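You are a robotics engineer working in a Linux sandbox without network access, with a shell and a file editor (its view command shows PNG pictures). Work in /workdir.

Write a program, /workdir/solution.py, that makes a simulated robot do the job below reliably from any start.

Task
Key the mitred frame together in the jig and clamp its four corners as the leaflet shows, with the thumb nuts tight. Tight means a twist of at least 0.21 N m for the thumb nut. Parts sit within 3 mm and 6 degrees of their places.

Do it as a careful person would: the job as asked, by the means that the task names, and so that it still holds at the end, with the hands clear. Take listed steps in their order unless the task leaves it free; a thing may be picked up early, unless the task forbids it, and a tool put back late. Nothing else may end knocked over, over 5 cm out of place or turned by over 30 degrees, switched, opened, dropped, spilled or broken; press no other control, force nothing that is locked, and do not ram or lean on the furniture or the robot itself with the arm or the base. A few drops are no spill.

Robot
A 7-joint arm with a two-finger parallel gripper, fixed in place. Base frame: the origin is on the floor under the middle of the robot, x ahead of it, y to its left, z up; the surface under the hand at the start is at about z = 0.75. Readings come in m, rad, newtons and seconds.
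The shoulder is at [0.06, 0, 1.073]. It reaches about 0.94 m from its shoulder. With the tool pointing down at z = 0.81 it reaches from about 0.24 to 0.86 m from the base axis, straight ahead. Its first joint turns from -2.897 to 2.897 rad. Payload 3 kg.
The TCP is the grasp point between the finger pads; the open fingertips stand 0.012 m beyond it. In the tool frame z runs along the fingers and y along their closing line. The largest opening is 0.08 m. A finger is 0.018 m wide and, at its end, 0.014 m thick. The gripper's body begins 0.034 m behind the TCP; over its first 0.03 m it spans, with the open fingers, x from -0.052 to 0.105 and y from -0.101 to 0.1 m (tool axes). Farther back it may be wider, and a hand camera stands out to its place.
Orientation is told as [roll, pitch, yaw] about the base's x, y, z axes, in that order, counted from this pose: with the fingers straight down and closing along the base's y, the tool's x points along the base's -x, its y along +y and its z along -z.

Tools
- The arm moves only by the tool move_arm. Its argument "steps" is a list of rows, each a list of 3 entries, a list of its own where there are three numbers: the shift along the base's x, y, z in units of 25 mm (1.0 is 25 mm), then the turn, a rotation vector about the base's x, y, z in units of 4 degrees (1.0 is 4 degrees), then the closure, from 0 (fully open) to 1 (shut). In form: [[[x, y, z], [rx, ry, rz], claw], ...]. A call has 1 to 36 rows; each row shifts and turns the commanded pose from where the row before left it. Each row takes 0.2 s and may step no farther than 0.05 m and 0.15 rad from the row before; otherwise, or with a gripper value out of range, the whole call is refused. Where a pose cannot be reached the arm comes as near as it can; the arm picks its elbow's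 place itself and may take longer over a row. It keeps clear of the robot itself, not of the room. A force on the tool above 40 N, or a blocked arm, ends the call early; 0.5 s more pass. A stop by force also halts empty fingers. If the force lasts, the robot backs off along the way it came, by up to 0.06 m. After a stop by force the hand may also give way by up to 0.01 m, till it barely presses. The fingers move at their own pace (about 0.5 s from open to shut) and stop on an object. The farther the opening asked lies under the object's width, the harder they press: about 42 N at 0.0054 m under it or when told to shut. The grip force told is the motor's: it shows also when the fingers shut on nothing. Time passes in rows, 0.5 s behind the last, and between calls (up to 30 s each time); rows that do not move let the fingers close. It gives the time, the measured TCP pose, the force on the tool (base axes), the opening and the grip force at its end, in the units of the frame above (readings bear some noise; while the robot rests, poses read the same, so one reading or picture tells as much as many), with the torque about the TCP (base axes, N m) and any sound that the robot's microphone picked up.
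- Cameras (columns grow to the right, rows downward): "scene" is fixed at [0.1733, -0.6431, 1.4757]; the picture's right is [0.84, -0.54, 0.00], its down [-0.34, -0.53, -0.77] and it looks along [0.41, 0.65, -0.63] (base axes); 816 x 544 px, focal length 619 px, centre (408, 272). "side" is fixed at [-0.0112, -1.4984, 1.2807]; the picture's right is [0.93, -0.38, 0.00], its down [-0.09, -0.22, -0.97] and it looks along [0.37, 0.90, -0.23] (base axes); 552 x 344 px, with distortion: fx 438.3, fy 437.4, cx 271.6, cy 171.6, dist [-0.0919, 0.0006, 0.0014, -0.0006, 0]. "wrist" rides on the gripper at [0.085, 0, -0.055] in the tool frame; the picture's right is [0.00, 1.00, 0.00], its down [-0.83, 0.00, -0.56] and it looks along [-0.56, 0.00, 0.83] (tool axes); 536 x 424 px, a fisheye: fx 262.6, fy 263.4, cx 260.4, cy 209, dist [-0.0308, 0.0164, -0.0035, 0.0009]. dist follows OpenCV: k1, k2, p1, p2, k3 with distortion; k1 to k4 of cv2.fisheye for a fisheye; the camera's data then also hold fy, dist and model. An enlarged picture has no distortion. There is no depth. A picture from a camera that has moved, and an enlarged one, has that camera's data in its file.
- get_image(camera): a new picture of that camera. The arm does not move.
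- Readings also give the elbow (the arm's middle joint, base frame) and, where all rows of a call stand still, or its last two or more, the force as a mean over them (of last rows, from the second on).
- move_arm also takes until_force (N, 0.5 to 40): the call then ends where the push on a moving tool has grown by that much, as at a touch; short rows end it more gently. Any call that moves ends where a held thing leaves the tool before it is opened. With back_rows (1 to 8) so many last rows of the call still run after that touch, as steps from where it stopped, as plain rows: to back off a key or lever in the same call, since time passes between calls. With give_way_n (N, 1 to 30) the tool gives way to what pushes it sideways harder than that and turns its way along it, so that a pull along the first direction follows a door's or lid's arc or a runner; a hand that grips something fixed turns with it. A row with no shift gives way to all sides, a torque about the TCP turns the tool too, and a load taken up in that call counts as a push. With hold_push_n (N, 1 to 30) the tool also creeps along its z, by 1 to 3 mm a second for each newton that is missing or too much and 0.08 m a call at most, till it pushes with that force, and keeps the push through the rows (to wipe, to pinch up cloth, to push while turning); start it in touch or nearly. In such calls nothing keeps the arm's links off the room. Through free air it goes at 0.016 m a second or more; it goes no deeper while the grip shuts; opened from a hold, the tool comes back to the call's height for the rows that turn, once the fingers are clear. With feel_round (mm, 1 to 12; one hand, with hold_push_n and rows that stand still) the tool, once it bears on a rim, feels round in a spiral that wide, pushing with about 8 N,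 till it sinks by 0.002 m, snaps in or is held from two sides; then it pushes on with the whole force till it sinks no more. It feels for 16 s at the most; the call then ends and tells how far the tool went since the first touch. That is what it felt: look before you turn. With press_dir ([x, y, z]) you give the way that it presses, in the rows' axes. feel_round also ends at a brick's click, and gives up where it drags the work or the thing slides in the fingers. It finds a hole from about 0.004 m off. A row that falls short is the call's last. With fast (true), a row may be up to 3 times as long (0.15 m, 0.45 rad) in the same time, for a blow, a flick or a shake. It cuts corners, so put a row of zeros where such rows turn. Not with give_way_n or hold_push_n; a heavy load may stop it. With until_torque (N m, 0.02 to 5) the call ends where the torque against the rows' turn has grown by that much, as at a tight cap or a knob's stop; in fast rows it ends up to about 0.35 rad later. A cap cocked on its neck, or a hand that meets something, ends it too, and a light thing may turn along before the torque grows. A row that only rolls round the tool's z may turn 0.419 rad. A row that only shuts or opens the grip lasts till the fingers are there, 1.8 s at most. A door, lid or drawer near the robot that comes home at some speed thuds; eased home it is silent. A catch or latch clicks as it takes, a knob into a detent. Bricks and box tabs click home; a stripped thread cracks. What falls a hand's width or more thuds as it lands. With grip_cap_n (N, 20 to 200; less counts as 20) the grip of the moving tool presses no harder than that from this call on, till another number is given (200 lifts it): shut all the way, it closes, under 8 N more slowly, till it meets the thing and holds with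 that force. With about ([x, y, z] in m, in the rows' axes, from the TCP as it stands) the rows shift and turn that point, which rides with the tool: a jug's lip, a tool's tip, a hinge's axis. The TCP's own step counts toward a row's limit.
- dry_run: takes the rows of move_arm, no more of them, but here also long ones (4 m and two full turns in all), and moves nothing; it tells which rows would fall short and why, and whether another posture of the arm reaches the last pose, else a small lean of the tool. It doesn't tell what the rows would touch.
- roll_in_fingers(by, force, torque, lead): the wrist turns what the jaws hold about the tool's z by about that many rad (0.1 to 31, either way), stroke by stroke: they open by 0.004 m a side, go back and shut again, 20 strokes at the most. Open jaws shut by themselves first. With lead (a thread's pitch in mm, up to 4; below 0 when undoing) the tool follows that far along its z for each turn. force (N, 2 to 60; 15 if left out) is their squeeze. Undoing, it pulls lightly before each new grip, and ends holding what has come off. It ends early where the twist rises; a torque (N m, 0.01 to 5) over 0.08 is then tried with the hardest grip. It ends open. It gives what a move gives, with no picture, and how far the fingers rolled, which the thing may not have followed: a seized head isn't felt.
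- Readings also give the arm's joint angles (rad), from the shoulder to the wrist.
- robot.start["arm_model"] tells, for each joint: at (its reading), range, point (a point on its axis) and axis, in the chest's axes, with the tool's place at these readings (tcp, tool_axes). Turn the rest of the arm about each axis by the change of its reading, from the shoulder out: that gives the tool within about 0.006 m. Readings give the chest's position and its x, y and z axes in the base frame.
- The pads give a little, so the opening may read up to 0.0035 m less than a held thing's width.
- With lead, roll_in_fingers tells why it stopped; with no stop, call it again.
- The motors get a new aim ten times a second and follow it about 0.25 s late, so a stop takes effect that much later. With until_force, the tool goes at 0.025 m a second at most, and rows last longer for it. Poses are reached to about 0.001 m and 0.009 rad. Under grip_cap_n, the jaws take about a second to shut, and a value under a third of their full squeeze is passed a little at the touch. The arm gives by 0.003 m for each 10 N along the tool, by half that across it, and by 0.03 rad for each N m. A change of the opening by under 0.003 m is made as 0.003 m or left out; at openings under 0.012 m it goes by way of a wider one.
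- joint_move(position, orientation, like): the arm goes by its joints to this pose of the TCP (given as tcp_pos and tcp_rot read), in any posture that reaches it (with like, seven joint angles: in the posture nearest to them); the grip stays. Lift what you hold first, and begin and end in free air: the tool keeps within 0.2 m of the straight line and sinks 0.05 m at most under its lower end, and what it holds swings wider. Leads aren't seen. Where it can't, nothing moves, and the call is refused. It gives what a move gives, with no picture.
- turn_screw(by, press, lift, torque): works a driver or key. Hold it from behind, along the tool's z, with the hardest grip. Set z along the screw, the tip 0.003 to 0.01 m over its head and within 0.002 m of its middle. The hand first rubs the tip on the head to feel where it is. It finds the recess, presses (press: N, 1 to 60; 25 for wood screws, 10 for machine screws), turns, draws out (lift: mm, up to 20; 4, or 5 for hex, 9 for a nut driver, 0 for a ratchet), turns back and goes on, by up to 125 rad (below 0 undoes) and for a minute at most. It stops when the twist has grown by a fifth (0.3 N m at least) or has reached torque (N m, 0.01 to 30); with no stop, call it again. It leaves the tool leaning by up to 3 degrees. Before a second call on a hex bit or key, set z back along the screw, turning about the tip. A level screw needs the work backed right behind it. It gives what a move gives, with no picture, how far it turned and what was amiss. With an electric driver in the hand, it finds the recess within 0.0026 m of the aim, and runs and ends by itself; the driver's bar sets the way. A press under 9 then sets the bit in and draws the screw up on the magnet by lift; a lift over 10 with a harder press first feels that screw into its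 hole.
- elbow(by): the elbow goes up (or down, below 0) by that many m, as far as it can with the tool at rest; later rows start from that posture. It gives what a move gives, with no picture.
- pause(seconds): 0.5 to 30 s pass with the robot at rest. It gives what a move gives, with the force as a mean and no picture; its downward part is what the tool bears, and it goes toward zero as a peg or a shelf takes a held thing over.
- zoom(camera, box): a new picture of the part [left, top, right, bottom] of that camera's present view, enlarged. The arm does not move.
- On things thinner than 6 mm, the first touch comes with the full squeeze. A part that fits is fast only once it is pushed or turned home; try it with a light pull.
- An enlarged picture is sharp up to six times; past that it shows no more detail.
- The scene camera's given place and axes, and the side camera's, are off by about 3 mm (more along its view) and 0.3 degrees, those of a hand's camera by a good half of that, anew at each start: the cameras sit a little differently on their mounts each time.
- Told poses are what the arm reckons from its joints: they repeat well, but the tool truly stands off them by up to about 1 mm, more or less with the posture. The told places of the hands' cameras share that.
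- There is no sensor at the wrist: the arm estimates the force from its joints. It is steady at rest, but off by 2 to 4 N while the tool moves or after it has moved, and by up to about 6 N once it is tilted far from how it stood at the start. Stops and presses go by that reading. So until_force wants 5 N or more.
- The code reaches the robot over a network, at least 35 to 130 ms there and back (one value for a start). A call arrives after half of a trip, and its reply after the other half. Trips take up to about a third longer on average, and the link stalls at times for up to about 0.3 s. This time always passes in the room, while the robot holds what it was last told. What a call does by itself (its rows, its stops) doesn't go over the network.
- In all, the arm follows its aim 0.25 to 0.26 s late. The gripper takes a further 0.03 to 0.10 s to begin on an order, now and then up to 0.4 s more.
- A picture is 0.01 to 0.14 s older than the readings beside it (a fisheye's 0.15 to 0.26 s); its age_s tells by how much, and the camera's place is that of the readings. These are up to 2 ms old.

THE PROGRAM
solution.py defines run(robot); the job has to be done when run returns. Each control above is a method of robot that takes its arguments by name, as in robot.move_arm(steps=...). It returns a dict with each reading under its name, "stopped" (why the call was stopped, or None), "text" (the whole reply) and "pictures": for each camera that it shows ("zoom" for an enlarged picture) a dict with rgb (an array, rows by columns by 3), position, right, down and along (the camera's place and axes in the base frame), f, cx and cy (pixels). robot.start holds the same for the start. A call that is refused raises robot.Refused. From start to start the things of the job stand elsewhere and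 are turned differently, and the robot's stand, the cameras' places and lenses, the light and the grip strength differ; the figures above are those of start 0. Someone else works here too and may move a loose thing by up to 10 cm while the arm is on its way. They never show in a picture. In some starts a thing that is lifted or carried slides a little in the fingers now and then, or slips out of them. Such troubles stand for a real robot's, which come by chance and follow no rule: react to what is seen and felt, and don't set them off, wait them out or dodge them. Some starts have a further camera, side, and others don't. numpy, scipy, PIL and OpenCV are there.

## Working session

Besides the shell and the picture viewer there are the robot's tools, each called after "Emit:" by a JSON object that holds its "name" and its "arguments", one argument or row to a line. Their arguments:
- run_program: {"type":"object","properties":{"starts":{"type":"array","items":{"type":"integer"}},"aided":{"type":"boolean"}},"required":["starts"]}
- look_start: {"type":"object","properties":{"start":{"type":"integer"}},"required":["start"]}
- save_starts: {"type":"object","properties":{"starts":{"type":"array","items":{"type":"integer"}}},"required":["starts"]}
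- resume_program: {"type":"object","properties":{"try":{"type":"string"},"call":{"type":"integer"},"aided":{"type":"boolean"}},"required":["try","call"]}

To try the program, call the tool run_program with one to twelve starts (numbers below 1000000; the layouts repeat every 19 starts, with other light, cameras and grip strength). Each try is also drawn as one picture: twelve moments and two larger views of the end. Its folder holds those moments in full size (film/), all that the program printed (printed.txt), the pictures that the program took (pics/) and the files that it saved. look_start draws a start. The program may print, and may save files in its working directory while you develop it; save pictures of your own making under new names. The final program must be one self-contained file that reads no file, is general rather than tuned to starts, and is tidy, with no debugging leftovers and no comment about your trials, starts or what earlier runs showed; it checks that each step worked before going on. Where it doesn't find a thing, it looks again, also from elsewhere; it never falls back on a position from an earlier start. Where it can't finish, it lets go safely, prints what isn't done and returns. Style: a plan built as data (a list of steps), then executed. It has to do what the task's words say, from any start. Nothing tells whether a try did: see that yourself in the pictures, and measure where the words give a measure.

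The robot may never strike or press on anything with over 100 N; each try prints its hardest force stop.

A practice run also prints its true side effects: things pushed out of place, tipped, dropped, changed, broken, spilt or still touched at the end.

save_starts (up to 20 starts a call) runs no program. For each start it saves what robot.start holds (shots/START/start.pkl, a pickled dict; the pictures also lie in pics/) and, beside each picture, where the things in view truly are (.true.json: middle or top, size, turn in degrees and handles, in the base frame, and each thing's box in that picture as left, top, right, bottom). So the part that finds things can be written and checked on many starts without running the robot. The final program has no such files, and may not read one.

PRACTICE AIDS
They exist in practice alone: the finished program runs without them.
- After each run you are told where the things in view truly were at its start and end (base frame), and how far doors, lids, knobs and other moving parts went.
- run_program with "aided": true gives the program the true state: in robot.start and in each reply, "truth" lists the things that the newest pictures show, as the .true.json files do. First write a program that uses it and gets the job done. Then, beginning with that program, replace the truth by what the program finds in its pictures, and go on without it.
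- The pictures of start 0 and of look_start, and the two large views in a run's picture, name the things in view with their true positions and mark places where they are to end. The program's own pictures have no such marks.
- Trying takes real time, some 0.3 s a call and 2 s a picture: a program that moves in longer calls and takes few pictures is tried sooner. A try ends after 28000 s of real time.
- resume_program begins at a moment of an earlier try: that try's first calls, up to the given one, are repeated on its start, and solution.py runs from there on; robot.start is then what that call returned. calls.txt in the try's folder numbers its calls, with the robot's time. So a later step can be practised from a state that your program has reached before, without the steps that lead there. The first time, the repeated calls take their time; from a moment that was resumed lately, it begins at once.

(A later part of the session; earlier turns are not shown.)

```bash
cd /workdir; cat src/d_arm.py src/e_bench.py
```

```text
# --------------------------------------------------------------------------- the arm

SHOULDER = np.array([0.06, 0.0, 1.073])
ROLL_RANGE = (-108 * DEG, 198 * DEG)    # the hand's yaw, counted from the bearing of its place
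STILL = [0.0, 0.0, 0.0]


def hand_pose(place, yaw, lean=STILL):
    """Fingers down, turned by yaw and then leant by a level rotation vector."""
    return frame(place, turn(lean) @ turn((0, 0, yaw)) @ FINGERS_DOWN)


def bearing(place):
    return np.arctan2(place[1] - SHOULDER[1], place[0] - SHOULDER[0])


def yaw_and_lean(hand):
    """The inverse of hand_pose, with the yaw that the wrist's range has."""
    lean = turn_onto(-UP, hand[:3, 2])
    middle = bearing(hand[:3, 3]) + np.mean(ROLL_RANGE)
    return middle + wrap(yaw_of(turn(-lean) @ hand[:3, :3] @ FINGERS_DOWN) - middle), lean


def wrist_of(hand):
    """Where the forearm ends."""
    flange = hand[:3, 3] - 0.207 * hand[:3, 2]
    return flange + 0.088 * unit((SHOULDER - flange) @ hand[:3, :2] @ hand[:3, :2].T)


def roll_of(hand):
    return yaw_and_lean(hand)[0] - bearing(hand[:3, 3])


def reach_left(hand):
    """By how much the arm could still stretch or fold with the hand there; below 0 it cannot."""
    stretch = np.linalg.norm(wrist_of(hand) - SHOULDER)
    return min(0.719 - stretch, stretch - 0.24)


def ease_of(hand):
    """Below 0 where the arm cannot take the pose; up to 1 where it has room to spare."""
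    roll = roll_of(hand)
    return min(reach_left(hand) / 0.02, (roll - ROLL_RANGE[0]) / 0.5, (ROLL_RANGE[1] - roll) / 0.5, 1.0)


def between(start, goal, stride=0.04, swing=0.13, ease=True):
    """The poses of a straight move, the goal included, on which the wrist stays in its range."""
    (yaw_a, lean_a), (yaw_b, lean_b) = yaw_and_lean(start), yaw_and_lean(goal)
    way = goal[:3, 3] - start[:3, 3]
    turned = np.hypot(yaw_b - yaw_a, np.linalg.norm(lean_b - lean_a))
    count = max(1, int(np.ceil(max(np.linalg.norm(way) / stride, turned / swing) - 1e-6)))
    weights = np.r_[0.4, np.ones(count - 1), 0.6] if ease and count > 1 else np.ones(count)
    return [hand_pose(start[:3, 3] + way * share, yaw_a + (yaw_b - yaw_a) * share, lean_a + (lean_b - lean_a) * share)
            for share in np.cumsum(weights) / weights.sum()]


class Setback(Exception):
    """Something went wrong that another go may mend."""


class Arm:
    """The robot's controls, with all poses in the frame in which its hand camera is told."""

    def __init__(self, robot):
        self.robot, self.reading = robot, robot.start
        self.lens = robot.start["pictures"]["wrist"]
        self.camera_error = np.eye(4)   # the camera's true pose, from its told one
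        self.offset = np.zeros(3)       # the hand's place as its camera tells it, from the TCP's reading
        self.goal = self.hand           # where the rows have sent the hand; each picture sets it right
        self.closure = 0.0

    @property
    def hand(self):
        axes = Rotation.from_euler("xyz", self.reading["tcp_rot"]).as_matrix()
        return frame(self.reading["tcp_pos"] + self.offset, axes @ FINGERS_DOWN)

    @property
    def opening(self):
        return self.reading["gripper_width"]

    @property
    def twist(self):
        """How hard the thing in the fingers resists being turned clockwise."""
        return self.reading["wrist_torque"][2]

    def call(self, control, **arguments):
        """Runs a control that leaves the hand wherever it ends."""
        try:
            self.reading = control(**arguments)
        except self.robot.Refused as refusal:
            raise Setback(f"the robot refused a call ({refusal})") from refusal
        self.goal = self.hand

    def run(self, poses, rest=0, **options):
        """Goes through the poses, a row for each; tells whether it got to the end."""
        poses = [self.goal, *poses]
        rows = [[((b[:3, 3] - a[:3, 3]) / 0.025).tolist(), (turn_between(a, b) / (4 * DEG)).tolist(), self.closure]
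                for a, b in zip(poses, poses[1:])] + [[STILL, STILL, self.closure]] * rest
        for first in range(0, len(rows), 36):
            self.call(self.robot.move_arm, steps=rows[first:first + 36], **options)
            if self.reading["stopped"]:
                if 'asked' not in self.reading['stopped'] and 'sank' not in self.reading['stopped']: log('STOPPED', self.reading['stopped'], self.hand[:3, 3], self.reading['contact_force'])  #dev
                return False
        self.goal = poses[-1]
        return True

    def move(self, *goals):
        """Goes straight from goal to goal and comes to rest; tells whether it got to the end."""
        return self.run([pose for a, b in zip([self.goal, *goals], goals) for pose in between(a, b)], rest=2)

    def feel_to(self, goal, force=6.0):
        """A slow move that ends at a touch; tells whether it got to the goal untouched."""
        return self.run(between(self.goal, goal, 4 * MM, ease=False), until_force=force)

    def roll(self, angle, step=24 * DEG, **options):
        """Turns the hand about the upright through its TCP; tells whether it got to the end."""
        count = int(np.ceil(abs(angle) / step - 1e-6))
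        pivot = frame(self.goal[:3, 3])
        return self.run([nudge(pivot, leeway(yaw=share * angle / DEG)) @ self.goal
                         for share in np.arange(1, count + 1) / count], rest=2, **options)

    def set_opening(self, opening):
        self.closure = float(np.clip(1 - opening / FULL_OPENING, 0, 1))

    def grip(self, opening):
        self.set_opening(opening)
        self.run([], rest=1)

    def view_from(self, picture):
        told = frame(picture["position"], np.array([picture["right"], picture["down"], picture["along"]]).T)
        told[:3, :3] = Rotation.from_matrix(told[:3, :3]).as_matrix()
        hand = self.goal = told @ inverse(MOUNT)
        self.offset = hand[:3, 3] - self.reading["tcp_pos"]
        return View(picture["rgb"], told @ self.camera_error, (picture["f"], picture.get("fy", picture["f"])),
                    (picture["cx"], picture["cy"]), picture["dist"] if picture.get("model") == "fisheye" else None,
                    hand, self.opening)

    def look(self):
        return self.view_from(self.robot.get_image(camera="wrist")["pictures"]["wrist"])

    def zoom(self, points, margin=5 * MM):
        """An enlarged picture of the points and a margin round them, as far as the camera has them in view."""
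        lens = self.lens
        whole = View(lens["rgb"], self.hand @ MOUNT @ self.camera_error, (lens["f"], lens["fy"]),
                     (lens["cx"], lens["cy"]), lens["dist"])
        points = np.reshape(points, (-1, 3))
        pixels = whole.project((points[:, None] + np.vstack([np.eye(3), -np.eye(3)]) * margin).reshape(-1, 3))
        low, high = (np.clip(end, [40, 0], whole.size - [40, 30]) for end in (pixels.min(0), pixels.max(0)))
        half = np.clip((high - low).max() / 2, 32, 170)
        middle = np.clip((low + high) / 2, half, whole.size - half)
        window = [int(value) for value in (*(middle - half), *(middle + half))]
        return self.view_from(self.robot.zoom(camera="wrist", box=window)["pictures"]["zoom"])


# --------------------------------------------------------------------------- what is known of the table

LEAST_AREA = {"orange": 30e-4, "red": 8e-4, "dark": 2.4e-4}     # of a patch of colour that may be a part


class Bench:
    """The jig, the leaflet, the parts that lie about and the parts that are fitted."""

    def __init__(self):
        self.jig = self.leaflet = None
        self.loose = []
        self.fitted = {}        # for each filled slot, its part's pose in the jig's axes

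    def stock(self, kind):
        return [part for part in self.loose if part.kind is kind]

    def neighbours(self, parts):
        """The other loose parts that lie within a finger's room of these."""
        points = np.vstack([np.zeros((0, 3))] + [part.bulk for part in parts])
        return [part for part in self.loose
                if part not in parts and gap(points, part.pose, part.kind.shape.extents[None]) < 0.024]

    def lacking(self):
        """The kinds of the parts that are not accounted for, one for each."""
        known = [part.kind for part in self.loose] + [slot.kind for slot in self.fitted]
        return [kind for kind in KINDS for _ in range(kind.count - known.count(kind))]

    def missing(self):
        """How many things are not accounted for."""
        return len(self.lacking()) + (self.leaflet is None)

    def assembly(self, but=None):
        return [(slot.kind.shape, self.jig @ pose) for slot, pose in self.fitted.items() if slot is not but]

    def bodies(self, but=None):
        """Everything on the table as (shape, pose), save one loose part or one slot's part."""
        fixed = [(shape, self.jig) for shape in (JIG, STUDS, JIG_PLATE)] if self.jig is not None else []
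        fixed += [(LEAFLET, self.leaflet)] if self.leaflet is not None else []
        return fixed + self.assembly(but) + [part.body for part in self.loose if part is not but]

    def hiders(self, point, eye, but=None):
        """The bodies that may stand between the eye and what is round a point."""
        way = unit(eye - point)
        return [(shape, pose) for shape, pose in self.bodies(but) if shape not in (JIG, LEAFLET)
                and np.linalg.norm(np.cross(carry(pose, shape.middle) - point, way)) < shape.radius + 0.06]

    def obstacles(self, but=None):
        return np.vstack([np.zeros((0, 3))] + [carry(pose, shape.bulk) for shape, pose in self.bodies(but)])

    def on_table(self, points):
        x, y, _ = np.moveaxis(points, -1, 0)
        return (x > 0.215) & (x < 1.07) & (abs(y - self.jig[1, 3]) < 0.615)

    def over_plate(self, point):
        return (abs(carry(inverse(self.jig), point)[:2]) < JIG_PLATE.extents[:2, 1]).all()

    def level_at(self, point):
        """How high the table or the jig's plate is there."""
        return self.jig[2, 3] - (0 if self.over_plate(point) else PLATE)

    def stands(self, part):
        """Whether a part is known to be upright on the table or the plate."""
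        return part.pose[2, 2] > 1 - 1e-5 and abs(part.pose[2, 3] - self.level_at(part.middle)) < 0.5 * MM

    def unexplained(self, top, colour):
        """Where a view from above has a colour that no known thing of that colour accounts for."""
        others = [JIG, JIG_PLATE, *(kind.shape for kind in KINDS if kind.colour != colour)]
        known = [body for body in self.bodies() if body[0] not in others]
        return top.colours[colour] & self.on_table(top.ground) & ~top.footprint(known, 4 * MM)


def gap(obstacles, pose, boxes):
    """The least distance from the obstacles to boxes whose extents are given in the pose's axes."""
    local = carry(inverse(pose), obstacles)
    local = local[((local > boxes[..., 0].min(0) - 0.03) & (local < boxes[..., 1].max(0) + 0.03)).all(1), None]
    outside = np.maximum(boxes[..., 0] - local, local - boxes[..., 1]).clip(0)
    return float(np.sqrt((outside ** 2).sum(2).min(initial=0.03 ** 2)))


def room_for(obstacles, hand, opening):
    """The least distance from the table and the obstacles to the hand and the forearm."""
    wrist, boxes = wrist_of(hand), hand_boxes(opening)
    return min(lowest(hand, boxes) - TABLE, gap(obstacles, hand, boxes),
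               gap(obstacles, flat(*wrist, bearing(wrist)), FOREARM))


def lowest(pose, boxes):
    return pose[2, 3] + (boxes * pose[2, :3, None]).min(2).sum(1).min()


def find_leaflet(top, jig):
    """The leaflet's pose, from the near edge of the white sheet behind the jig; None if it does not show."""
    white = top.colours["white"] & ~top.footprint([(JIG_PLATE, jig)], 6 * MM) & (top.ground[..., 0] > jig[0, 3])
    sheet = np.any([np.zeros_like(white), *top.patches(white, 0.002)], 0)
    rows = np.flatnonzero(sheet.any(1))
    if len(rows) < 100:
        return None
    foot = top.on_level((rows, sheet[rows].argmax(1)), LEAFLET_FOOT)

    def along_line(yaw):
        local = carry(flat(0, 0, 0, -yaw), foot)
        near = abs(local[:, :1] - local[:, 0]) < 2.5 * MM
        return local[near[near.sum(1).argmax()]]

    yaw = max(span(0.5, 0.008), key=lambda yaw: len(along_line(yaw)))
    line = along_line(yaw)
    guess = flat(0, 0, 0, yaw) @ frame((line.min(0) + line.max(0)) / 2) @ LEAFLET_LEAN
    support, pose = fit_lying([top.source], LEAFLET, guess, [(JIG_PLATE, jig)], 12 * MM)
    return pose if support > 0.5 else None


def recognise(view, top, patch, colour, bench):
    """The part that best explains a patch of colour and an enlarged view of it, if one does."""
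    middle = top.ground[patch].mean(0)
    depth = (cv2.distanceTransform(patch.astype(np.uint8), cv2.DIST_L2, 5)
             - cv2.distanceTransform((~patch).astype(np.uint8), cv2.DIST_L2, 5)) * top.CELL
    hiders = bench.hiders(middle, view.eye)
    found = []
    for kind in (kind for kind in KINDS if kind.colour == colour):
        every = 2 if kind.shape.radius > 0.05 else 1
        spots = top.ground[::every, ::every][depth[::every, ::every] > min(kind.core, depth.max() / 2)]
        if len(spots):
            guess = frame([*(middle - kind.shape.middle)[:2], bench.level_at(middle)])
            support, pose = search_lying(view, kind.shape, guess, spots - middle, kind.period / 2,
                                         every * top.CELL, hiders)
            filled = top.colours[colour][top.footprint([(kind.shape, pose)])].mean()
            log('  patch', colour, middle, patch.sum(), kind.name, support, filled)  #dev
            if support > 0.55 and filled > (0.35 if colour == "dark" else 0.8):
                found.append(Part(kind, pose, support))
    best = max(found, key=lambda part: part.support * part.kind.shape.radius ** 0.5, default=None)
    if best: snap(view, [best.body], 'id_%.2f' % best.support, hiders)  #dev
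    return best


class Eyes:
    """Keeps the bench up to date with the hand's camera."""

    def __init__(self, arm, bench):
        self.arm, self.bench = arm, bench
        self.table_colour = TopView(arm.view_from(arm.lens)).table_colour

    def from_above(self):
        return TopView(self.arm.look(), self.table_colour)

    def spot_jig(self):
        """The jig's rough pose, from its green pad; None if it does not show."""
        top = self.from_above()
        for patch in top.patches(top.colours["green"], 0.008):
            guess = flat(*top.on_level(patch, TABLE + PLATE + FENCE).mean(0)[:2], TABLE + PLATE)
            support, pose = search_lying(top.source, JIG, guess, square(0.03, 3 * MM), np.pi / 2, 3 * MM)
            log('jig', support, pose[:3, 3], yaw_of(pose))  #dev
            if support > 0.5:
                return pose
        return None

    def take_stock(self, near=0.5):
        """Checks the loose parts in view that are no farther than near, and adds new ones that stand upright.

        Gives the spot and the colour of each patch that is left unexplained."""
        bench, top = self.bench, self.from_above()
        if bench.leaflet is None:
            bench.leaflet = find_leaflet(top, bench.jig)
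        for part in list(bench.loose):
            if np.linalg.norm(part.middle - top.eye) < near:
                self.still_there(part, top.source)
        close = bench.on_table(top.ground) & (np.linalg.norm(top.ground - top.eye, axis=2) < near + 0.06)
        free = close & ~top.footprint([body for body in bench.bodies() if body[0] is not JIG_PLATE], 4 * MM)
        for colour, least in LEAST_AREA.items():
            waiting = top.patches(top.colours[colour] & free, least)
            while waiting:
                patch = waiting.pop(0)
                part = self.identify(top, patch, colour, near)
                if part:
                    bench.loose.append(part)
                    free &= ~top.footprint([part.body], 4 * MM)
                    if (patch & ~free).any():
                        waiting += top.patches(patch & free, least)
        return [(top.ground[patch].mean(0), colour) for colour in {kind.colour for kind in bench.lacking()}
                for patch in top.patches(bench.unexplained(top, colour) & close, 0.7 * LEAST_AREA[colour])]

    def still_there(self, part, view):
        """Whether a picture leaves it possible that a loose part lies where it did; if not, it is struck off."""
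        hiders = self.bench.hiders(part.middle, view.eye, part)
        shape, pose = part.body
        outline = shape.seen_from(carry(inverse(pose), view.eye))[2].sum()
        if len(view.edges(shape, pose, hiders, creases=False)[0]) > 0.6 * outline:
            support, found = fit_lying([view], shape, pose, hiders, 3 * MM)
            log('  still', part.kind.name, support, np.linalg.norm(found[:3, 3] - pose[:3, 3]) * 1e3)  #dev
            if support < 0.5 or np.linalg.norm(carry(found, shape.middle) - part.middle) > 5 * MM:
                log('gone', part.kind.name, part.middle, support)  #dev
                self.bench.loose.remove(part)
        return part in self.bench.loose

    def identify(self, top, patch, colour, near):
        """The upright part that a patch of colour shows, found in an enlarged picture; None if it shows none."""
        middle = top.ground[patch].mean(0)
        cut_off = cv2.dilate(patch.astype(np.uint8), np.ones((5, 5))) & ~top.valid
        thin = not cv2.erode(patch.astype(np.uint8), np.ones((5, 5))).any()
        if np.linalg.norm(middle - top.eye) > near or cut_off.sum() > 5 or thin:
            return None
        view = self.arm.zoom(top.ground[patch], 15 * MM)
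        return recognise(view, top, patch, colour, self.bench)

    def pin_down(self, part):
        """Measures a loose part from close by; tells whether it is there, and strikes it off if not."""
        shape, pose = part.body
        view = self.arm.zoom(carry(pose, shape.corners), 8 * MM) if shape.radius < 0.05 else self.arm.look()
        hiders = self.bench.hiders(part.middle, view.eye, part)
        part.support, part.pose = search_lying(view, shape, pose, square(4 * MM, MM), 3 * DEG, MM, hiders)
        log('pin', part.kind.name, part.support, mv(part.pose @ inverse(pose), pose))  #dev
        snap(view, [part.body], 'pin', hiders)  #dev
        if part.support < 0.6:
            self.bench.loose.remove(part)
        return part in self.bench.loose

    def find_held(self, view, part):
        """The pose of the part in the hand. If it has slid, its pose in the hand's axes is set right too."""
        shape, pose = part.kind.shape, view.hand @ part.pose
        motion, part.support = fit([view], [(shape, pose)], view.hand, leeway(3, 1, 0.4, 0.3, 0.5, 1), reach=2.5 * MM)
        log(' held %.2f' % part.support, part.kind.name, mv(motion, view.hand), 'w', view.opening * 1e3)  #dev
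        if part.support > 0.7:
            return motion @ pose
        dump('held', view, KINDS.index(part.kind), part.pose, self.bench)  #dev
        found = motion @ pose
        poses = [nudge(view.hand, leeway(pitch=angle / DEG)) @ pose for angle in span(0.5, 1.6 * MM / shape.radius)]
        shifts = grid(span(12 * MM, MM), [0], np.arange(-2, 13, 2) * MM) @ view.hand[:3, :3].T
        to_beat = part.support + 0.1
        for guess in scan([view], shape, poses, shifts, MM):
            motion, support = fit([view], [(shape, guess)], view.hand, leeway(3, 1, 3, 0.3, 3, 1))
            log('  slid? %.2f' % support, mv(motion @ guess @ inverse(pose), view.hand))  #dev
            if support > to_beat:
                found, part.support, to_beat = motion @ guess, support, support
                part.pose = inverse(view.hand) @ found
        return found

    def centre_on(self, slot):
        """The level shift from where a nut on its stud is thought to be to where a new picture shows it."""
        bench = self.bench
        pose = bench.jig @ bench.fitted[slot]
        view = self.arm.zoom(carry(pose, NUT.shape.corners), 8 * MM)
        support, found = search_lying(view, NUT.shape, pose, square(3 * MM, MM), NUT.period / 2, MM)
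        log(' centre', support, mv(found @ inverse(pose), pose))  #dev
        return (found - pose)[:3, 3] * (support > 0.6)

    def in_place(self, slot):
        """Whether a new picture shows a fitted part in its place."""
        bench, shape = self.bench, slot.kind.shape
        pose = bench.jig @ bench.fitted[slot]
        views = [self.arm.look()]
        if shape.radius < 0.05:
            views.append(self.arm.zoom(carry(pose, shape.corners), 25 * MM))
        others, studs = [(JIG, bench.jig), *bench.assembly(but=slot)], (STUDS, bench.jig)
        shift, seen = fit(views, others, pose, leeway(1.5, 1.5, 0.4, 0.03, 0.03, 0.3), [(shape, pose), studs])
        hiders, pose = [(body, shift @ at) for body, at in [*others, studs]], shift @ pose
        support, found = fit_lying(views, shape, pose, hiders)
        log(' check', slot.name, 'jig %.2f' % seen, 'part %.2f' % support, mv(found @ inverse(pose), pose))  #dev
        snap(views[-1], [(shape, found), *hiders[:-1]], 'check', hiders[-1:])  #dev
        off = np.linalg.norm(carry(found, shape.middle) - carry(pose, shape.middle))
        return support > 0.55 and off < 2.5 * MM and (slot.kind is NUT or abs(turn_between(pose, found)[2]) < 5 * DEG)


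def make_out(tops, views, spot, kinds, bench):
    """The part of one of these kinds that lies in any way near a spot, from views from several sides; or None."""
    size = max(kind.shape.radius for kind in kinds)
    step = (3 if size < 0.03 else 4) * MM
    carved = carve(tops, [bench.unexplained(top, kinds[0].colour) for top in tops], spot, size, step)
    if carved is None:
        return None
    hiders = [body for body in bench.bodies() if body[0] not in (JIG, LEAFLET)
              and gap(carved[0], body[1], body[0].extents[None]) < 0.025]
    found = [Part(kind, *search_freely(views, kind, *carved, step, hiders)[::-1]) for kind in kinds]
    best = max(found, key=lambda part: part.support)
    log('make out', best.kind.name, best.support, best.middle, 'up', best.pose[2, :3], 'blob', len(carved[0]), carved[0].mean(0), quiet=False)  #dev
    for view in views: snap(view, [best.body], 'stray_%.2f' % best.support, hiders)  #dev
    return best if best.support > 0.62 else None
```

```bash
cd /workdir; cat src/f_grips.py src/h_plan.py
```

```text
# --------------------------------------------------------------------------- choosing grips and ways

LEANS = np.array([-30, -25, -20, -10, 0, 10, 20, 30, 35, 40, 45, 50]) * DEG     # of the hand, about its closing line
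UPS = np.array([-UP @ turn((0, lean, 0)) @ turn((tilt, 0, 0)) for lean in LEANS for tilt in span(0.7, 10 * DEG)])


@dataclass
class Grip:
    part: Part
    hand: np.ndarray
    width: float        # the part's size between the shut fingers
    breadth: float      # its size between them before they shut
    merit: float
    askew: tuple = (0, 0, 0)    # the turn that they give it as they shut
    opening: float = FULL_OPENING

    @cached_property
    def hold(self):
        """The hand's pose in the part's axes, once the fingers have shut."""
        return inverse(nudge(frame(self.part.middle), np.r_[STILL, self.askew]) @ self.part.pose) @ self.hand


def likes(kind, pose):
    """All poses in which a part of that kind looks as it does in this one."""
    return [pose @ flat(0, 0, 0, k * kind.period) for k in range(round(2 * np.pi / kind.period))]


def working_grips(part):
    """The upright grips with which a part can be fitted."""
    kind = part.kind
    turns = np.arange(0, 2 * np.pi - 1e-6, min(kind.period, np.pi))
    return [Grip(part, part.pose @ hand_pose(kind.grip_at, kind.closing - np.pi / 2 + angle) @ frame((slide * MM, 0, 0)),
                 kind.width, kind.width, -0.04 * rank)
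            for angle in turns for rank, slide in enumerate(kind.slides)]


def closing_lines(part):
    """The lines, not too steep, along which the fingers can shut on a part: (line, how far askew, drawback)."""
    kind = part.kind
    side = min(kind.period / 2, np.pi / 2)
    lines = [([np.cos(angle), np.sin(angle), 0], side / 2, 0.4 * (abs(wrap(angle - kind.closing, 2 * side)) > 0.1))
             for angle in np.arange(0, 6.2, side)] + [(UP, 0.3, 0), (-UP, 0.3, 0)]
    lines = [(part.pose[:3, :3] @ line, askew, drawback) for line, askew, drawback in lines]
    return [entry for entry in lines if abs(entry[0][2]) < 0.66]


def best_up(kind, hold, width):
    """The way, in a held part's axes, to point up as it is set down: as near its own upright as the hand allows."""
    ups = np.vstack([UP, UPS @ hold[:3, :3].T])
    boxes = hand_boxes(width + 8 * MM)
    hand_low = ups @ hold[:3, 3] + (boxes * (ups @ hold[:3, :3])[:, None, :, None]).min(3).sum(2).min(1)
    room = hand_low - (kind.shape.corners @ ups.T).min(0)
    return ups[np.argmax(np.minimum(room / MM, 1.5) + ups[:, 2])]


def rough_grips(part):
    """Grips that are good enough to carry a part elsewhere: leaning ones, and ones that close askew.

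    The less of a tipped part's tilt a grip lets the hand take out, the lower its merit."""
    kind, grips = part.kind, []
    corners, bulk, middle = carry(part.pose, kind.shape.corners), part.bulk, part.middle
    half_height = np.ptp(kind.shape.extents[abs(part.pose[2, :3]).argmax()]) / 2
    for line, most_askew, drawback in closing_lines(part):
        width = np.ptp(corners @ line)
        for twist, tilt in itertools.product(span(most_askew, 15 * DEG), span(10 * DEG, 5 * DEG)):
            upright = hand_pose(middle, np.arctan2(line[1], line[0]) - np.pi / 2 + twist)
            if np.ptp(corners @ upright[:3, 1]) > FULL_OPENING - 12 * MM:
                continue
            for lean, slide, rise in itertools.product(LEANS, kind.slides, (3 * MM, 9 * MM, 27 * MM)):
                hand = upright @ frame((slide * MM, 0, 0), turn((0, lean, 0)) @ turn((tilt, 0, 0)))
                short = np.clip(15 * MM - reach_left(hand), 0, 11 * MM)
                hand = shifted(hand, short * unit(SHOULDER - hand[:3, 3]) @ hand[:3, ::2] @ hand[:3, ::2].T)
                hand = raised(hand, middle[2] - half_height + rise - lowest(hand, hand_boxes(width + 10 * MM)))
                pads = carry(hand, grid([-9 * MM, 9 * MM], [-width / 2, width / 2], [FINGERTIP]))[:, 2]
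                if reach_left(hand) < 0 or middle[2] + half_height - pads.reshape(2, 2).min(0).max() < 7 * MM:
                    continue
                grip = Grip(part, hand, width, np.ptp(corners @ hand[:3, 1]), 0, turn_onto(line, hand[:3, 1]))
                tilt_left = np.arccos(min(1, best_up(kind, grip.hold, width)[2]))
                grip.merit = -(drawback + 1.5 * np.linalg.norm(grip.askew) + abs(tilt) + 0.7 * abs(lean)
                               + abs(slide) / 200 + 20 * rise + 2 * tilt_left)
                if gap(bulk, hand, PALM) > 2 * MM:
                    grips.append(grip)
    return grips


def best_grip(grips, obstacles, also=lambda grip: 1.0):
    """The best grip that the arm can take without touching anything; also() rates what it is good for."""
    for grip in grips:
        grip.merit += ease_of(grip.hand) / 2 - sum(abs(grip.hold - hold).max() < 4 * MM for hold in grip.part.tried)
    best, best_merit = None, -np.inf
    for grip in sorted(grips, key=lambda grip: -grip.merit):
        hand = grip.hand
        if grip.merit + 1.5 <= best_merit or ease_of(hand) < 0.1:
            continue
        room, grip.opening = max((min(room_for(obstacles, hand, opening), (opening - grip.breadth) / 2), opening)
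                                 for opening in grip.breadth + np.array([5, 8, 12]) * MM)
        use = also(grip) if room > 1.2 * MM else -1
        merit = grip.merit + min(room / (5 * MM), 1) + use / 2
        if use > 0 and merit > best_merit:
            best, best_merit = grip, merit
    if best is not None:
        best.merit = best_merit
    return best


def best_place(kind, place, hold, obstacles):
    """Of a place's likes the one that suits the hold best, as (ease, pose); the ease is below 0 if none does."""
    boxes = hand_boxes(kind.width + 8 * MM)
    rated = sorted(((ease_of(pose @ hold), pose) for pose in likes(kind, place)), key=lambda entry: -entry[0])
    return next(((ease, pose) for ease, pose in rated if gap(obstacles, pose @ hold, boxes) > 0.5 * MM), (-1, place))


def free_stroke(point, obstacles):
    """The widest clockwise stroke of an upright hand at a point, in sixths of a turn: (first yaw, angle)."""
    yaws = bearing(point) + np.mean(ROLL_RANGE) + span(140 * DEG, 10 * DEG)
    rooms = np.array([gap(obstacles, hand_pose(point, yaw), PALM) for yaw in yaws])
    for sixths in (4, 3, 2, 1):
        runs = np.lib.stride_tricks.sliding_window_view(rooms, 6 * sixths + 3).min(1)
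        first = np.argmax(runs - abs(np.arange(len(runs)) - len(runs) / 2) * 1e-5)
        if runs[first] > 7 * MM or sixths == 1:
            if sixths < 4: log(' stroke', sixths * 60, 'room', runs[first] * 1e3, quiet=False)  #dev
            return yaws[first + 6 * sixths + 2], sixths * 60 * DEG


def free_spot(bench, kind, hold, width, near):
    """A pose for a held part, near a pose of the hand, where it is easy to grip again; None if there is none."""
    lying = frame(axes=turn(turn_onto(best_up(kind, hold, width), UP))) @ frame(-kind.shape.middle)
    lying, obstacles = raised(lying, TABLE - carry(lying, kind.shape.corners)[:, 2].min()), bench.obstacles()
    spots = grid(np.arange(0.37, 0.7, 0.03), bench.jig[1, 3] + span(0.48, 0.03), [0])
    spots = spots[np.linalg.norm(spots, axis=1) < 0.69]
    room = cKDTree(obstacles[:, :2]).query(spots[:, :2])[0] - min(kind.shape.radius, 0.06)
    order = np.argsort(np.linalg.norm(spots[:, :2] - near[:2, 3], axis=1) - 10 * np.minimum(room, 0.045))
    for spot in spots[order[:60]]:
        poses = [flat(*spot, yaw) @ lying for yaw in span(np.pi, 20 * DEG)]
        for pose in sorted(poses, key=lambda pose: abs(roll_of(pose @ hold) - roll_of(near))):
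            hands = [pose @ hold, *(hand_pose(pose[:3, 3] + UP * 0.02, yaw_of(pose) + kind.closing + side)
                                    for side in (-np.pi / 2, np.pi / 2))]
            if (min(ease_of(hand) for hand in hands) > 0.7 and gap(obstacles, pose, kind.shape.extents[None]) > 0.022
                    and gap(obstacles, hands[0], hand_boxes(FULL_OPENING)) > 6 * MM):
                return pose
    return None


def vantage(hand, obstacles):
    """The pose, moved towards the middle of the arm's range as far as is needed to take it safely."""
    way = [0.5, 0, TABLE + 0.3] - hand[:3, 3]
    poses = (shifted(hand, way * share) for share in np.linspace(0, 1, 25))
    return next((pose for pose in poses if ease_of(pose) > 0.3 and room_for(obstacles, pose, FULL_OPENING) > 0.02), None)


def at_height(hand, z):
    return raised(hand, max(0, z - hand[2, 3]))


def drawn_in(hand):
    """The pose moved towards the robot, clear of the leaflet."""
    return shifted(hand, [min(0, 0.66 - hand[0, 3]), 0, 0])


def plan_way(start, goal, loads, obstacles):
    """Waypoints up, across and down, on the lowest clear way. loads: (pose in the hand's axes, boxes)."""
    def room(way):
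        poses = [pose for a, b in zip(way, way[1:]) for pose in between(a, b, 0.015, 0.12, ease=False)]
        if min(ease_of(pose) for pose in poses) < 0:
            return -1
        return min(gap(obstacles, pose @ at, boxes) for pose in poses for at, boxes in loads)

    hang = max(end[2, 3] - lowest(end @ at, boxes) for end in (start, goal) for at, boxes in loads)
    ways = []
    for floor in (0.052, 0.08, 0.11):
        up, over = (at_height(end, TABLE + floor + hang) for end in (start, goal))
        for detour in ([], [drawn_in(up)], [drawn_in(over)], [drawn_in(up), drawn_in(over)]):
            way = [up, *detour, over]
            ways.append((room(way), way + [goal]))
            if ways[-1][0] > 13 * MM:
                return ways[-1][1]
    log('tight way', max(w[0] for w in ways), start[:3, 3], yaw_and_lean(start), reach_left(start), goal[:3, 3], yaw_and_lean(goal), reach_left(goal))  #dev
    return max(ways, key=lambda entry: entry[0])[1]


# --------------------------------------------------------------------------- the plan

@dataclass
class Step:
    name: str
    action: Callable
    arguments: tuple = ()
    tries: int = 3


PLAN = [Step("find the jig", Worker.find_jig),
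        Step("look over the table", Worker.survey),
        *(Step(f"fit the {slot.name}", Worker.fit_part, (slot,), 10) for slot in SLOTS if slot.kind is not NUT),
        *(Step(f"screw on the {slot.name}", Worker.fit_nut, (slot,), 10) for slot in SLOTS if slot.kind is NUT)]


def carry_out(worker, step):
    """Tries a step until it works; tells whether it did."""
    checkpoint(worker, step)  #dev
    for _ in range(step.tries):
        try:
            step.action(worker, *step.arguments)
            return True
        except Setback as setback:
            print(f"{step.name}: {setback}")
            log('SETBACK', step.name, setback)  #dev
    return False


def run(robot):
    worker = Worker(robot)
    worker, first = dev_worker(robot)  #dev
    left = list(itertools.dropwhile(lambda step: carry_out(worker, step), PLAN))  #final
    left = list(itertools.dropwhile(lambda step: carry_out(worker, step), PLAN[first:]))  #dev
    carry_out(worker, Step("move clear", Worker.withdraw))
    left = left[:1]  #dev
    print("Not done: " + "; ".join(step.name for step in left) if left else "Done.")
```

```bash
cd /workdir; cat src/g_worker.py
```

```text
# --------------------------------------------------------------------------- doing the job

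SURVEY = ((0.72, 0), (0.72, -0.35), (0.42, -0.35), (0.38, 0), (0.42, 0.37), (0.64, 0.37))
SURVEY_HEIGHT = TABLE + 0.29
LEAD = 1.25 * MM / (2 * np.pi)      # of the studs' thread, for each radian
THREAD = 7.5 * MM                   # how far a nut runs down once its thread has caught
TWIST = 0.35                        # N m; tight means 0.21, and the rest allows for the wrist's rough reading


class Worker:
    def __init__(self, robot):
        self.arm, self.bench = Arm(robot), Bench()
        self.eyes = Eyes(self.arm, self.bench)
        self.held = None        # the part in the hand, with its pose in the hand's axes
        self.goes = 0           # how often it may yet be tried in its place without a new grip
        self.unfound = 0        # how many things the last survey did not find

    # ---- getting about

    def mind_load(self):
        if self.held and (self.arm.opening < 6 * MM or "left the tool" in (self.arm.reading["stopped"] or "")):
            name, self.held = self.held.kind.name, None
            raise Setback(f"the {name} slipped out of the fingers")

    def go(self, *goals):
        arm = self.arm
        arrived = arm.move(*goals)
        self.mind_load()
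        if not arrived:
            raise Setback(f"a move ended early ({arm.reading['stopped']})")
        if np.linalg.norm((arm.hand - goals[-1])[:3, 3]) > 8 * MM:
            log('short', arm.hand[:3, 3], goals[-1][:3, 3], yaw_and_lean(goals[-1]), reach_left(goals[-1]), arm.reading['text'][-300:], quiet=False)  #dev
            arm.goal = arm.hand
            raise Setback("the arm fell short of its goal")

    def travel(self, goal):
        """Goes to a pose that is clear of everything, over or round what is in the way."""
        loads = [(np.eye(4), hand_boxes(self.arm.opening if self.held else FULL_OPENING))]
        if self.held:
            loads.append((self.held.pose, self.held.kind.shape.extents[None]))
        self.go(*plan_way(self.arm.goal, goal, loads, self.bench.obstacles()))

    def come_down(self, hand, what):
        """Lowers the open fingers round something."""
        if not self.arm.feel_to(hand, 7):
            log('met', (self.arm.hand - hand)[:3, 3] * 1e3)  #dev
            self.go(raised(self.arm.goal, 0.05))
            raise Setback(f"the fingers met something on the way down to the {what}")

    # ---- getting to know the table

    def find_jig(self):
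        """Finds the jig, and learns from it how the hand's camera sits on its mount."""
        arm = self.arm
        jig = self.eyes.spot_jig()
        for x, y in SURVEY:
            if jig is None:
                self.go(at_height(arm.goal, SURVEY_HEIGHT), hand_pose((x, y, SURVEY_HEIGHT), 0))
                jig = self.eyes.spot_jig()
        if jig is None:
            raise Setback("the jig is nowhere to be seen")
        views = []
        for yaw in np.array([180, 90, -90, 0]) * DEG:
            self.go(hand_pose(jig[:3, 3] + UP * 0.17, yaw + bearing(jig[:3, 3])))
            views.append(arm.look())
        jig, error = calibrate(views, jig)
        log('cal', jig[:3, 3], yaw_of(jig), error[:3, 3] * 1e3, support_of(views, [(JIG, jig)]))  #dev
        if support_of(views, [(JIG, jig)]) < 0.4:
            raise Setback("the pictures of the jig do not agree")
        self.bench.jig, arm.camera_error = jig, arm.camera_error @ error

    def survey(self):
        """Looks over the table until everything is accounted for: first from over the hand, then from elsewhere."""
        arm, bench, start = self.arm, self.bench, self.arm.goal
        arm.set_opening(FULL_OPENING)
        lookouts = [hand_pose((x, y + bench.jig[1, 3], SURVEY_HEIGHT), 0) for x, y in SURVEY]
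        if bench.loose or bench.fitted:
            here = drawn_in(hand_pose([*start[:2, 3], SURVEY_HEIGHT], 0))
            lookouts = [here, *sorted(lookouts, key=lambda lookout: np.linalg.norm(lookout - here))]
        examined = []
        for change in (np.eye(4), flat(0, 0, 0.07, -1.2), flat(0, 0, 0.07, 1.2)):
            oddities = []
            for lookout in (lookout @ change for lookout in lookouts):
                if bench.missing() and ease_of(lookout) > 0:
                    self.travel(lookout)
                    oddities += self.eyes.take_stock()
            limit = len(examined) + 4
            log('oddities', [(list(s[:2].round(3)), c) for s, c in oddities] if bench.missing() else '')  #dev
            for spot, colour in sorted(oddities, key=lambda oddity: np.linalg.norm(oddity[0] - start[:3, 3])):
                kinds = [kind for kind in KINDS if kind in bench.lacking() and kind.colour == colour]
                if kinds and len(examined) < limit and all(np.linalg.norm(spot - old) > 0.025 for old in examined):
                    examined.append(spot)
                    self.examine(spot, kinds)
        self.unfound = bench.missing()
        log('survey', [len(bench.stock(k)) for k in KINDS], 'missing', self.unfound, 'jig', bench.jig[:2, 3], 'leaflet', bench.leaflet is not None and (bench.leaflet[:2, 3], yaw_of(bench.leaflet)), quiet=not self.unfound)  #dev

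    def examine(self, spot, kinds):
        """Looks at a spot from three sides for a part that has tipped over or lies on something."""
        size = max(kind.shape.radius for kind in kinds)
        tops, views = [], []
        for roll in np.array([-75, 45, 165]) * DEG:
            hand = vantage(hand_pose(spot + UP * (0.08 + size), bearing(spot) + roll), self.bench.obstacles())
            if hand is not None:
                self.travel(hand)
                tops.append(self.eyes.from_above())
                views.append(self.arm.zoom([spot, spot + UP * 0.025], size + 0.03))
        dump('stray', [top.source for top in tops], self.eyes.table_colour, views, spot, [KINDS.index(k) for k in kinds], self.bench)  #dev
        part = make_out(tops, views, spot, kinds, self.bench)
        if part:
            self.bench.loose.append(part)

    # ---- picking up and putting down

    def working_grip(self, slot, parts):
        """The best grip on one of the parts with which it can go straight into the slot; None if there is none."""
        bench, grips = self.bench, []
        for part in parts:
            if part.kind is slot.kind and bench.stands(part):
                obstacles, place = bench.obstacles(but=part), bench.jig @ slot.place
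                grips.append(best_grip(working_grips(part), obstacles,
                                       lambda grip: best_place(slot.kind, place, grip.hold, obstacles)[0]))
        return max(filter(None, grips), key=lambda grip: grip.merit, default=None)

    def carrying_grip(self, parts):
        """The best grip on one of the parts with which it can be moved elsewhere; None if there is none."""
        grips = [best_grip(rough_grips(part), self.bench.obstacles(but=part)) for part in parts]
        return max(filter(None, grips), key=lambda grip: grip.merit, default=None)

    def pick(self, grip, choose_again):
        """Takes hold of a part after a close look at it and at what is round it."""
        arm, part, name = self.arm, grip.part, grip.part.kind.name
        arm.set_opening(grip.opening)
        self.travel(raised(grip.hand, 0.055))
        self.eyes.take_stock(near=0.26)
        if part not in self.bench.loose or not self.eyes.pin_down(part):
            raise Setback(f"the {name} is not where it was")
        before, grip = grip, choose_again()
        if grip is None:
            raise Setback(f"the {name} cannot be gripped as it lies")
        arm.set_opening(grip.opening)
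        if abs(grip.hold - before.hold).max() > 1e-3:
            self.travel(raised(grip.hand, 0.055))
        part.tried += (grip.hold,)
        self.go(raised(grip.hand, 0.03))
        if not self.eyes.still_there(part, arm.look()):
            raise Setback(f"the {name} is not where it was")
        self.go(raised(grip.hand, 0.03))
        self.come_down(grip.hand, name)
        pose = inverse(arm.hand) @ grip.hand @ inverse(grip.hold)
        arm.grip(0)
        log('picked', name, part.middle, 'up', part.pose[2, :3], 'lean', yaw_and_lean(grip.hand)[1], 'askew', np.array(grip.askew), 'reach', reach_left(grip.hand), 'w', arm.opening * 1e3, grip.width * 1e3, 'open', grip.opening * 1e3, 'err', (arm.hand - grip.hand)[:3, 3] * 1e3, arm.reading['contact_force'], arm.reading['gripper_force'])  #dev
        self.bench.loose.remove(part)
        if not grip.width - 6 * MM < arm.opening < grip.breadth + 4 * MM:
            self.let_go()
            raise Setback(f"the fingers missed the {name}")
        self.held, self.goes = Part(part.kind, pose), 0

    def put_down(self):
        """Sets the held part on a free spot within easy reach, as nearly upright as its grip allows."""
        arm, kind, hold = self.arm, self.held.kind, inverse(self.held.pose)
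        pose = free_spot(self.bench, kind, hold, arm.opening, arm.goal)
        if pose is None:
            raise Setback(f"there is no room to put the {kind.name} down")
        self.travel(raised(pose @ hold, 0.035))
        arm.feel_to(raised(pose @ hold, -6 * MM))
        log('put down', kind.name, pose[:3, 3], 'up', pose[2, :3], 'lean', yaw_and_lean(pose @ hold)[1], (arm.hand - pose @ hold)[2, 3] * 1e3)  #dev
        self.let_go()

    def let_go(self):
        self.held = None
        self.arm.grip(self.arm.opening + 8 * MM)
        self.go(raised(self.arm.goal, 0.06))

    def fetch(self, slot):
        """Gets a part for the slot into the hand.

        What lies on the jig comes first. A part that cannot be gripped upright is moved, or else a neighbour is."""
        bench = self.bench
        for _ in range(6):
            self.unfound = min(self.unfound, bench.missing())
            if bench.missing() > self.unfound or not bench.stock(slot.kind):
                self.survey()
            for parts in ([part for part in bench.loose if bench.over_plate(part.middle)], bench.stock(slot.kind)):
                grip = self.working_grip(slot, parts)
                if grip:
                    self.pick(grip, lambda: self.working_grip(slot, [grip.part]))
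                    self.goes = 2
                    dev_picked(self, slot)  #dev
                    return
                grip = self.carrying_grip(parts) or self.carrying_grip(bench.neighbours(parts))
                if grip:
                    break
            if grip is None:
                break
            self.pick(grip, lambda: self.carrying_grip([grip.part]))
            self.put_down()
        raise Setback(f"no {slot.kind.name} " + ("can be gripped" if bench.stock(slot.kind) else "is to be seen"))

    def take(self, slot):
        """Has a part for the slot in the hand. One that is held already is kept if it is worth another go."""
        if self.held:
            self.eyes.find_held(self.arm.look(), self.held)
            if self.held.support < 0.5 or not self.goes:
                self.put_down()
        if not self.held:
            self.fetch(slot)
        self.goes -= 1

    # ---- fitting

    def sight(self, place, jig, doubt):
        """Where the held part and the jig are, from the same pictures; gives (hand, part, jig)."""
        arm, bench, shape = self.arm, self.bench, self.held.kind.shape
        place = jig @ place
        views = [arm.look()]
        if shape.radius < 0.05:
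            views.append(arm.zoom([carry(at, shape.corners) for at in (arm.hand @ self.held.pose, place)], 12 * MM))
        pose = self.eyes.find_held(views[-1], self.held)
        marks = [(JIG, jig), *((slot.kind.shape, jig @ at) for slot, at in bench.fitted.items())]
        hiders = [(shape, pose), (STUDS, jig)]
        shift, seen = fit(views, marks, place, leeway(1.5, 1.5, 0.4, 0.03, 0.03, 0.3) * doubt, hiders)
        log(' sight', 'jig %.2f' % seen, mv(shift, place))  #dev
        snap(views[-1], [(shape, pose)] + [(s, shift @ p) for s, p in marks], 'sight', hiders[1:])  #dev
        return views[0].hand, pose, shift @ jig

    def line_up(self, slot, place):
        """Brings the held part from high above to just over its place; gives the hand's height with the part home."""
        corners, jig = slot.kind.shape.corners, self.bench.jig
        for share, doubt in ((1, 1), (1, 0.1), (0.7, 0.03), (0.5, 0.03), (0.5, 0.03), (0, 0.03)):
            hand, pose, jig = self.sight(place, jig, doubt)
            if self.held.support < 0.5:
                raise Setback(f"it is not clear how the {slot.kind.name} sits in the fingers")
            over, pivot = raised(jig @ place, slot.rim + 5 * MM), frame(pose[:3, 3])
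            move = np.r_[(over - pose)[:3, 3], turn_between(pose, over)]
            if np.linalg.norm(move[3:5]) < 0.5 * DEG:
                move[3:5] = 0
            shifts = carry(nudge(pivot, move) @ pose, corners) - carry(pose, corners)
            miss = np.linalg.norm(shifts[:, :2], axis=1).max()
            log('  miss', miss * 1e3, move * 1e3)  #dev
            if (miss * share < slot.play and abs(move[2]) < 3 * MM) or not share:
                return hand[2, 3] - (pose - jig @ place)[2, 3]
            self.go(nudge(pivot, move * share) @ hand)

    def lower(self, slot, home):
        """Lets the held part down into its place, feeling round for the way in wherever it stops short."""
        arm = self.arm
        arm.feel_to(raised(arm.goal, home - 4 * MM - arm.hand[2, 3]))
        self.mind_load()
        log(' lowered', slot.name, (arm.hand[2, 3] - home) * 1e3, arm.reading['contact_force'], bool(arm.reading['stopped']))  #dev
        before = np.inf
        while home + slot.short < arm.hand[2, 3] < before - 1.5 * MM:
            before = arm.hand[2, 3]
            arm.run([], rest=2, hold_push_n=10, feel_round=3)
            arm.goal = arm.hand
            self.mind_load()
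            log(' felt', slot.name, (arm.hand[2, 3] - home) * 1e3, arm.reading['text'].split('chest axes')[-1][50:].replace('\n', ' '))  #dev
        if arm.hand[2, 3] > home + slot.short:
            self.give_up(slot, f"the {slot.kind.name} does not go into its place")

    def give_up(self, slot, why):
        """Lifts the held part off its place again."""
        self.go(raised(self.arm.goal, slot.rim + 10 * MM))
        raise Setback(why)

    def place(self, slot, place):
        """Sets the held part in its place, which is given in the jig's axes."""
        self.travel(raised(self.bench.jig @ place, slot.rim + 50 * MM) @ inverse(self.held.pose))
        self.lower(slot, self.line_up(slot, place))

    def confirm(self, slot):
        """Sees, if need be from two more sides, that a fitted part sits as it should."""
        bench = self.bench
        over = carry(bench.jig, slot.place[:3, 3]) + UP * 0.1
        for roll in (None, 0, 120 * DEG):
            hand = None if roll is None else vantage(hand_pose(over, bearing(over) + roll), bench.obstacles())
            if hand is not None:
                self.travel(hand)
            if self.eyes.in_place(slot):
                return
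        del bench.fitted[slot]
        raise Setback(f"the {slot.kind.name} does not sit in its place")

    def fit_part(self, slot):
        bench = self.bench
        if slot not in bench.fitted:
            self.take(slot)
            _, pose = best_place(slot.kind, bench.jig @ slot.place, inverse(self.held.pose), bench.obstacles())
            place = inverse(bench.jig) @ pose
            self.place(slot, place)
            bench.fitted[slot] = place
            self.let_go()
        self.confirm(slot)

    def fit_nut(self, slot):
        bench = self.bench
        if slot not in bench.fitted:
            self.take(slot)
        stud = carry(bench.jig @ slot.place, NUT.grip_at)
        yaw, stroke = free_stroke(stud, bench.obstacles(but=slot))
        if slot not in bench.fitted:
            place = flat(*slot.place[:3, 3], yaw_of(hand_pose(STILL, yaw) @ self.held.pose) - yaw_of(bench.jig))
            self.place(slot, place)
            self.start_thread(slot, stroke)
            bench.fitted[slot] = raised(place, THREAD - stroke * LEAD)
            self.let_go()
        self.run_down(slot, hand_pose(stud, yaw), stroke)
        self.confirm(slot)

    def start_thread(self, slot, stroke):
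        """Turns the held nut under a light push, and tries with a light pull whether its thread has caught."""
        arm = self.arm
        arm.roll(-stroke, 12 * DEG, hold_push_n=6)
        arm.goal = before = arm.hand
        arm.run(between(before, raised(before, 9 * MM), 1.5 * MM, ease=False), rest=2, until_force=15)
        self.mind_load()
        log(' pulled', (arm.hand - before)[2, 3] * 1e3, arm.reading['contact_force'], bool(arm.reading['stopped']))  #dev
        if arm.hand[2, 3] - before[2, 3] > 1.5 * MM:
            self.give_up(slot, "the nut's thread did not catch")

    def run_down(self, slot, home, stroke):
        """Screws a nut down its stud, stroke by stroke, until it is tight. Each stroke starts over home."""
        arm, fitted = self.arm, self.bench.fitted

        def height():
            return (fitted[slot] - slot.place)[2, 3]

        arm.set_opening(NUT.width + 20 * MM)
        self.travel(raised(home, 0.045))
        home = shifted(home, self.eyes.centre_on(slot))
        self.go(raised(home, 0.035))
        self.come_down(raised(home, height()), NUT.name)
        tight = False
        while not tight and height() > -3 * MM:
            arm.grip(0)
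            log(' stroke', height() * 1e3, (arm.hand - home)[:3, 3] * 1e3, arm.opening * 1e3, arm.reading['contact_force'])  #dev
            if abs(arm.opening - NUT.width) > 6 * MM:
                del fitted[slot]
                self.let_go()
                raise Setback("the nut has come off its stud")
            fitted[slot] = raised(fitted[slot], -stroke * LEAD)
            if height() > 0.7 * MM:
                arm.roll(-stroke)
            else:
                tight = self.tighten(stroke)
            arm.grip(NUT.width + 20 * MM)
            if not tight:
                arm.roll(yaw_and_lean(home)[0] - yaw_and_lean(arm.goal)[0])
                self.go(raised(home, max(0, height())))
        fitted[slot] = raised(fitted[slot], -height())
        self.go(raised(arm.goal, 0.06))
        if not tight:
            raise Setback("the nut does not get tight")

    def tighten(self, stroke):
        """A slow stroke that ends where the nut takes the twist; tells whether it did.

        It has taken it too once its lobes begin to prise the fingers apart, which takes more than that twist."""
        arm = self.arm
        end = yaw_and_lean(arm.goal)[0] - stroke
        twists, snug, wary = [0, 0], arm.opening, 0
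        while (left := yaw_and_lean(arm.goal)[0] - end) > DEG:
            if wary:
                arm.roll(-min(left, 3 * DEG))
                wary -= 1
            elif not arm.roll(-min(left, 16 * DEG), 4 * DEG, until_torque=0.3):
                wary = 5
            twists.append(arm.twist)
            snug = min(snug, arm.opening)
            if wary or arm.twist > 0.2: log('  twist', arm.twist, left / DEG, arm.opening * 1e3, arm.reading['contact_force'], bool(arm.reading['stopped']))  #dev
            if np.mean(twists[-3:]) > TWIST or arm.twist > 2 * TWIST or arm.opening > snug + 0.5 * MM:
                log('tight', np.array(twists[-4:]), (arm.opening - snug) * 1e3, quiet=False)  #dev
                return True
            if arm.twist > 0.25:
                wary = max(wary, 2)
        return False

    def withdraw(self):
        """Ends with an open hand, well above the table."""
        if self.held:
            self.put_down()
        self.arm.grip(min(FULL_OPENING, self.arm.opening + 8 * MM))
        if self.bench.jig is not None:
            self.travel(hand_pose(self.bench.jig[:3, 3] + [-0.05, 0, 0.2], 0))
        self.arm.grip(FULL_OPENING)
        self.arm.look()  #dev
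```

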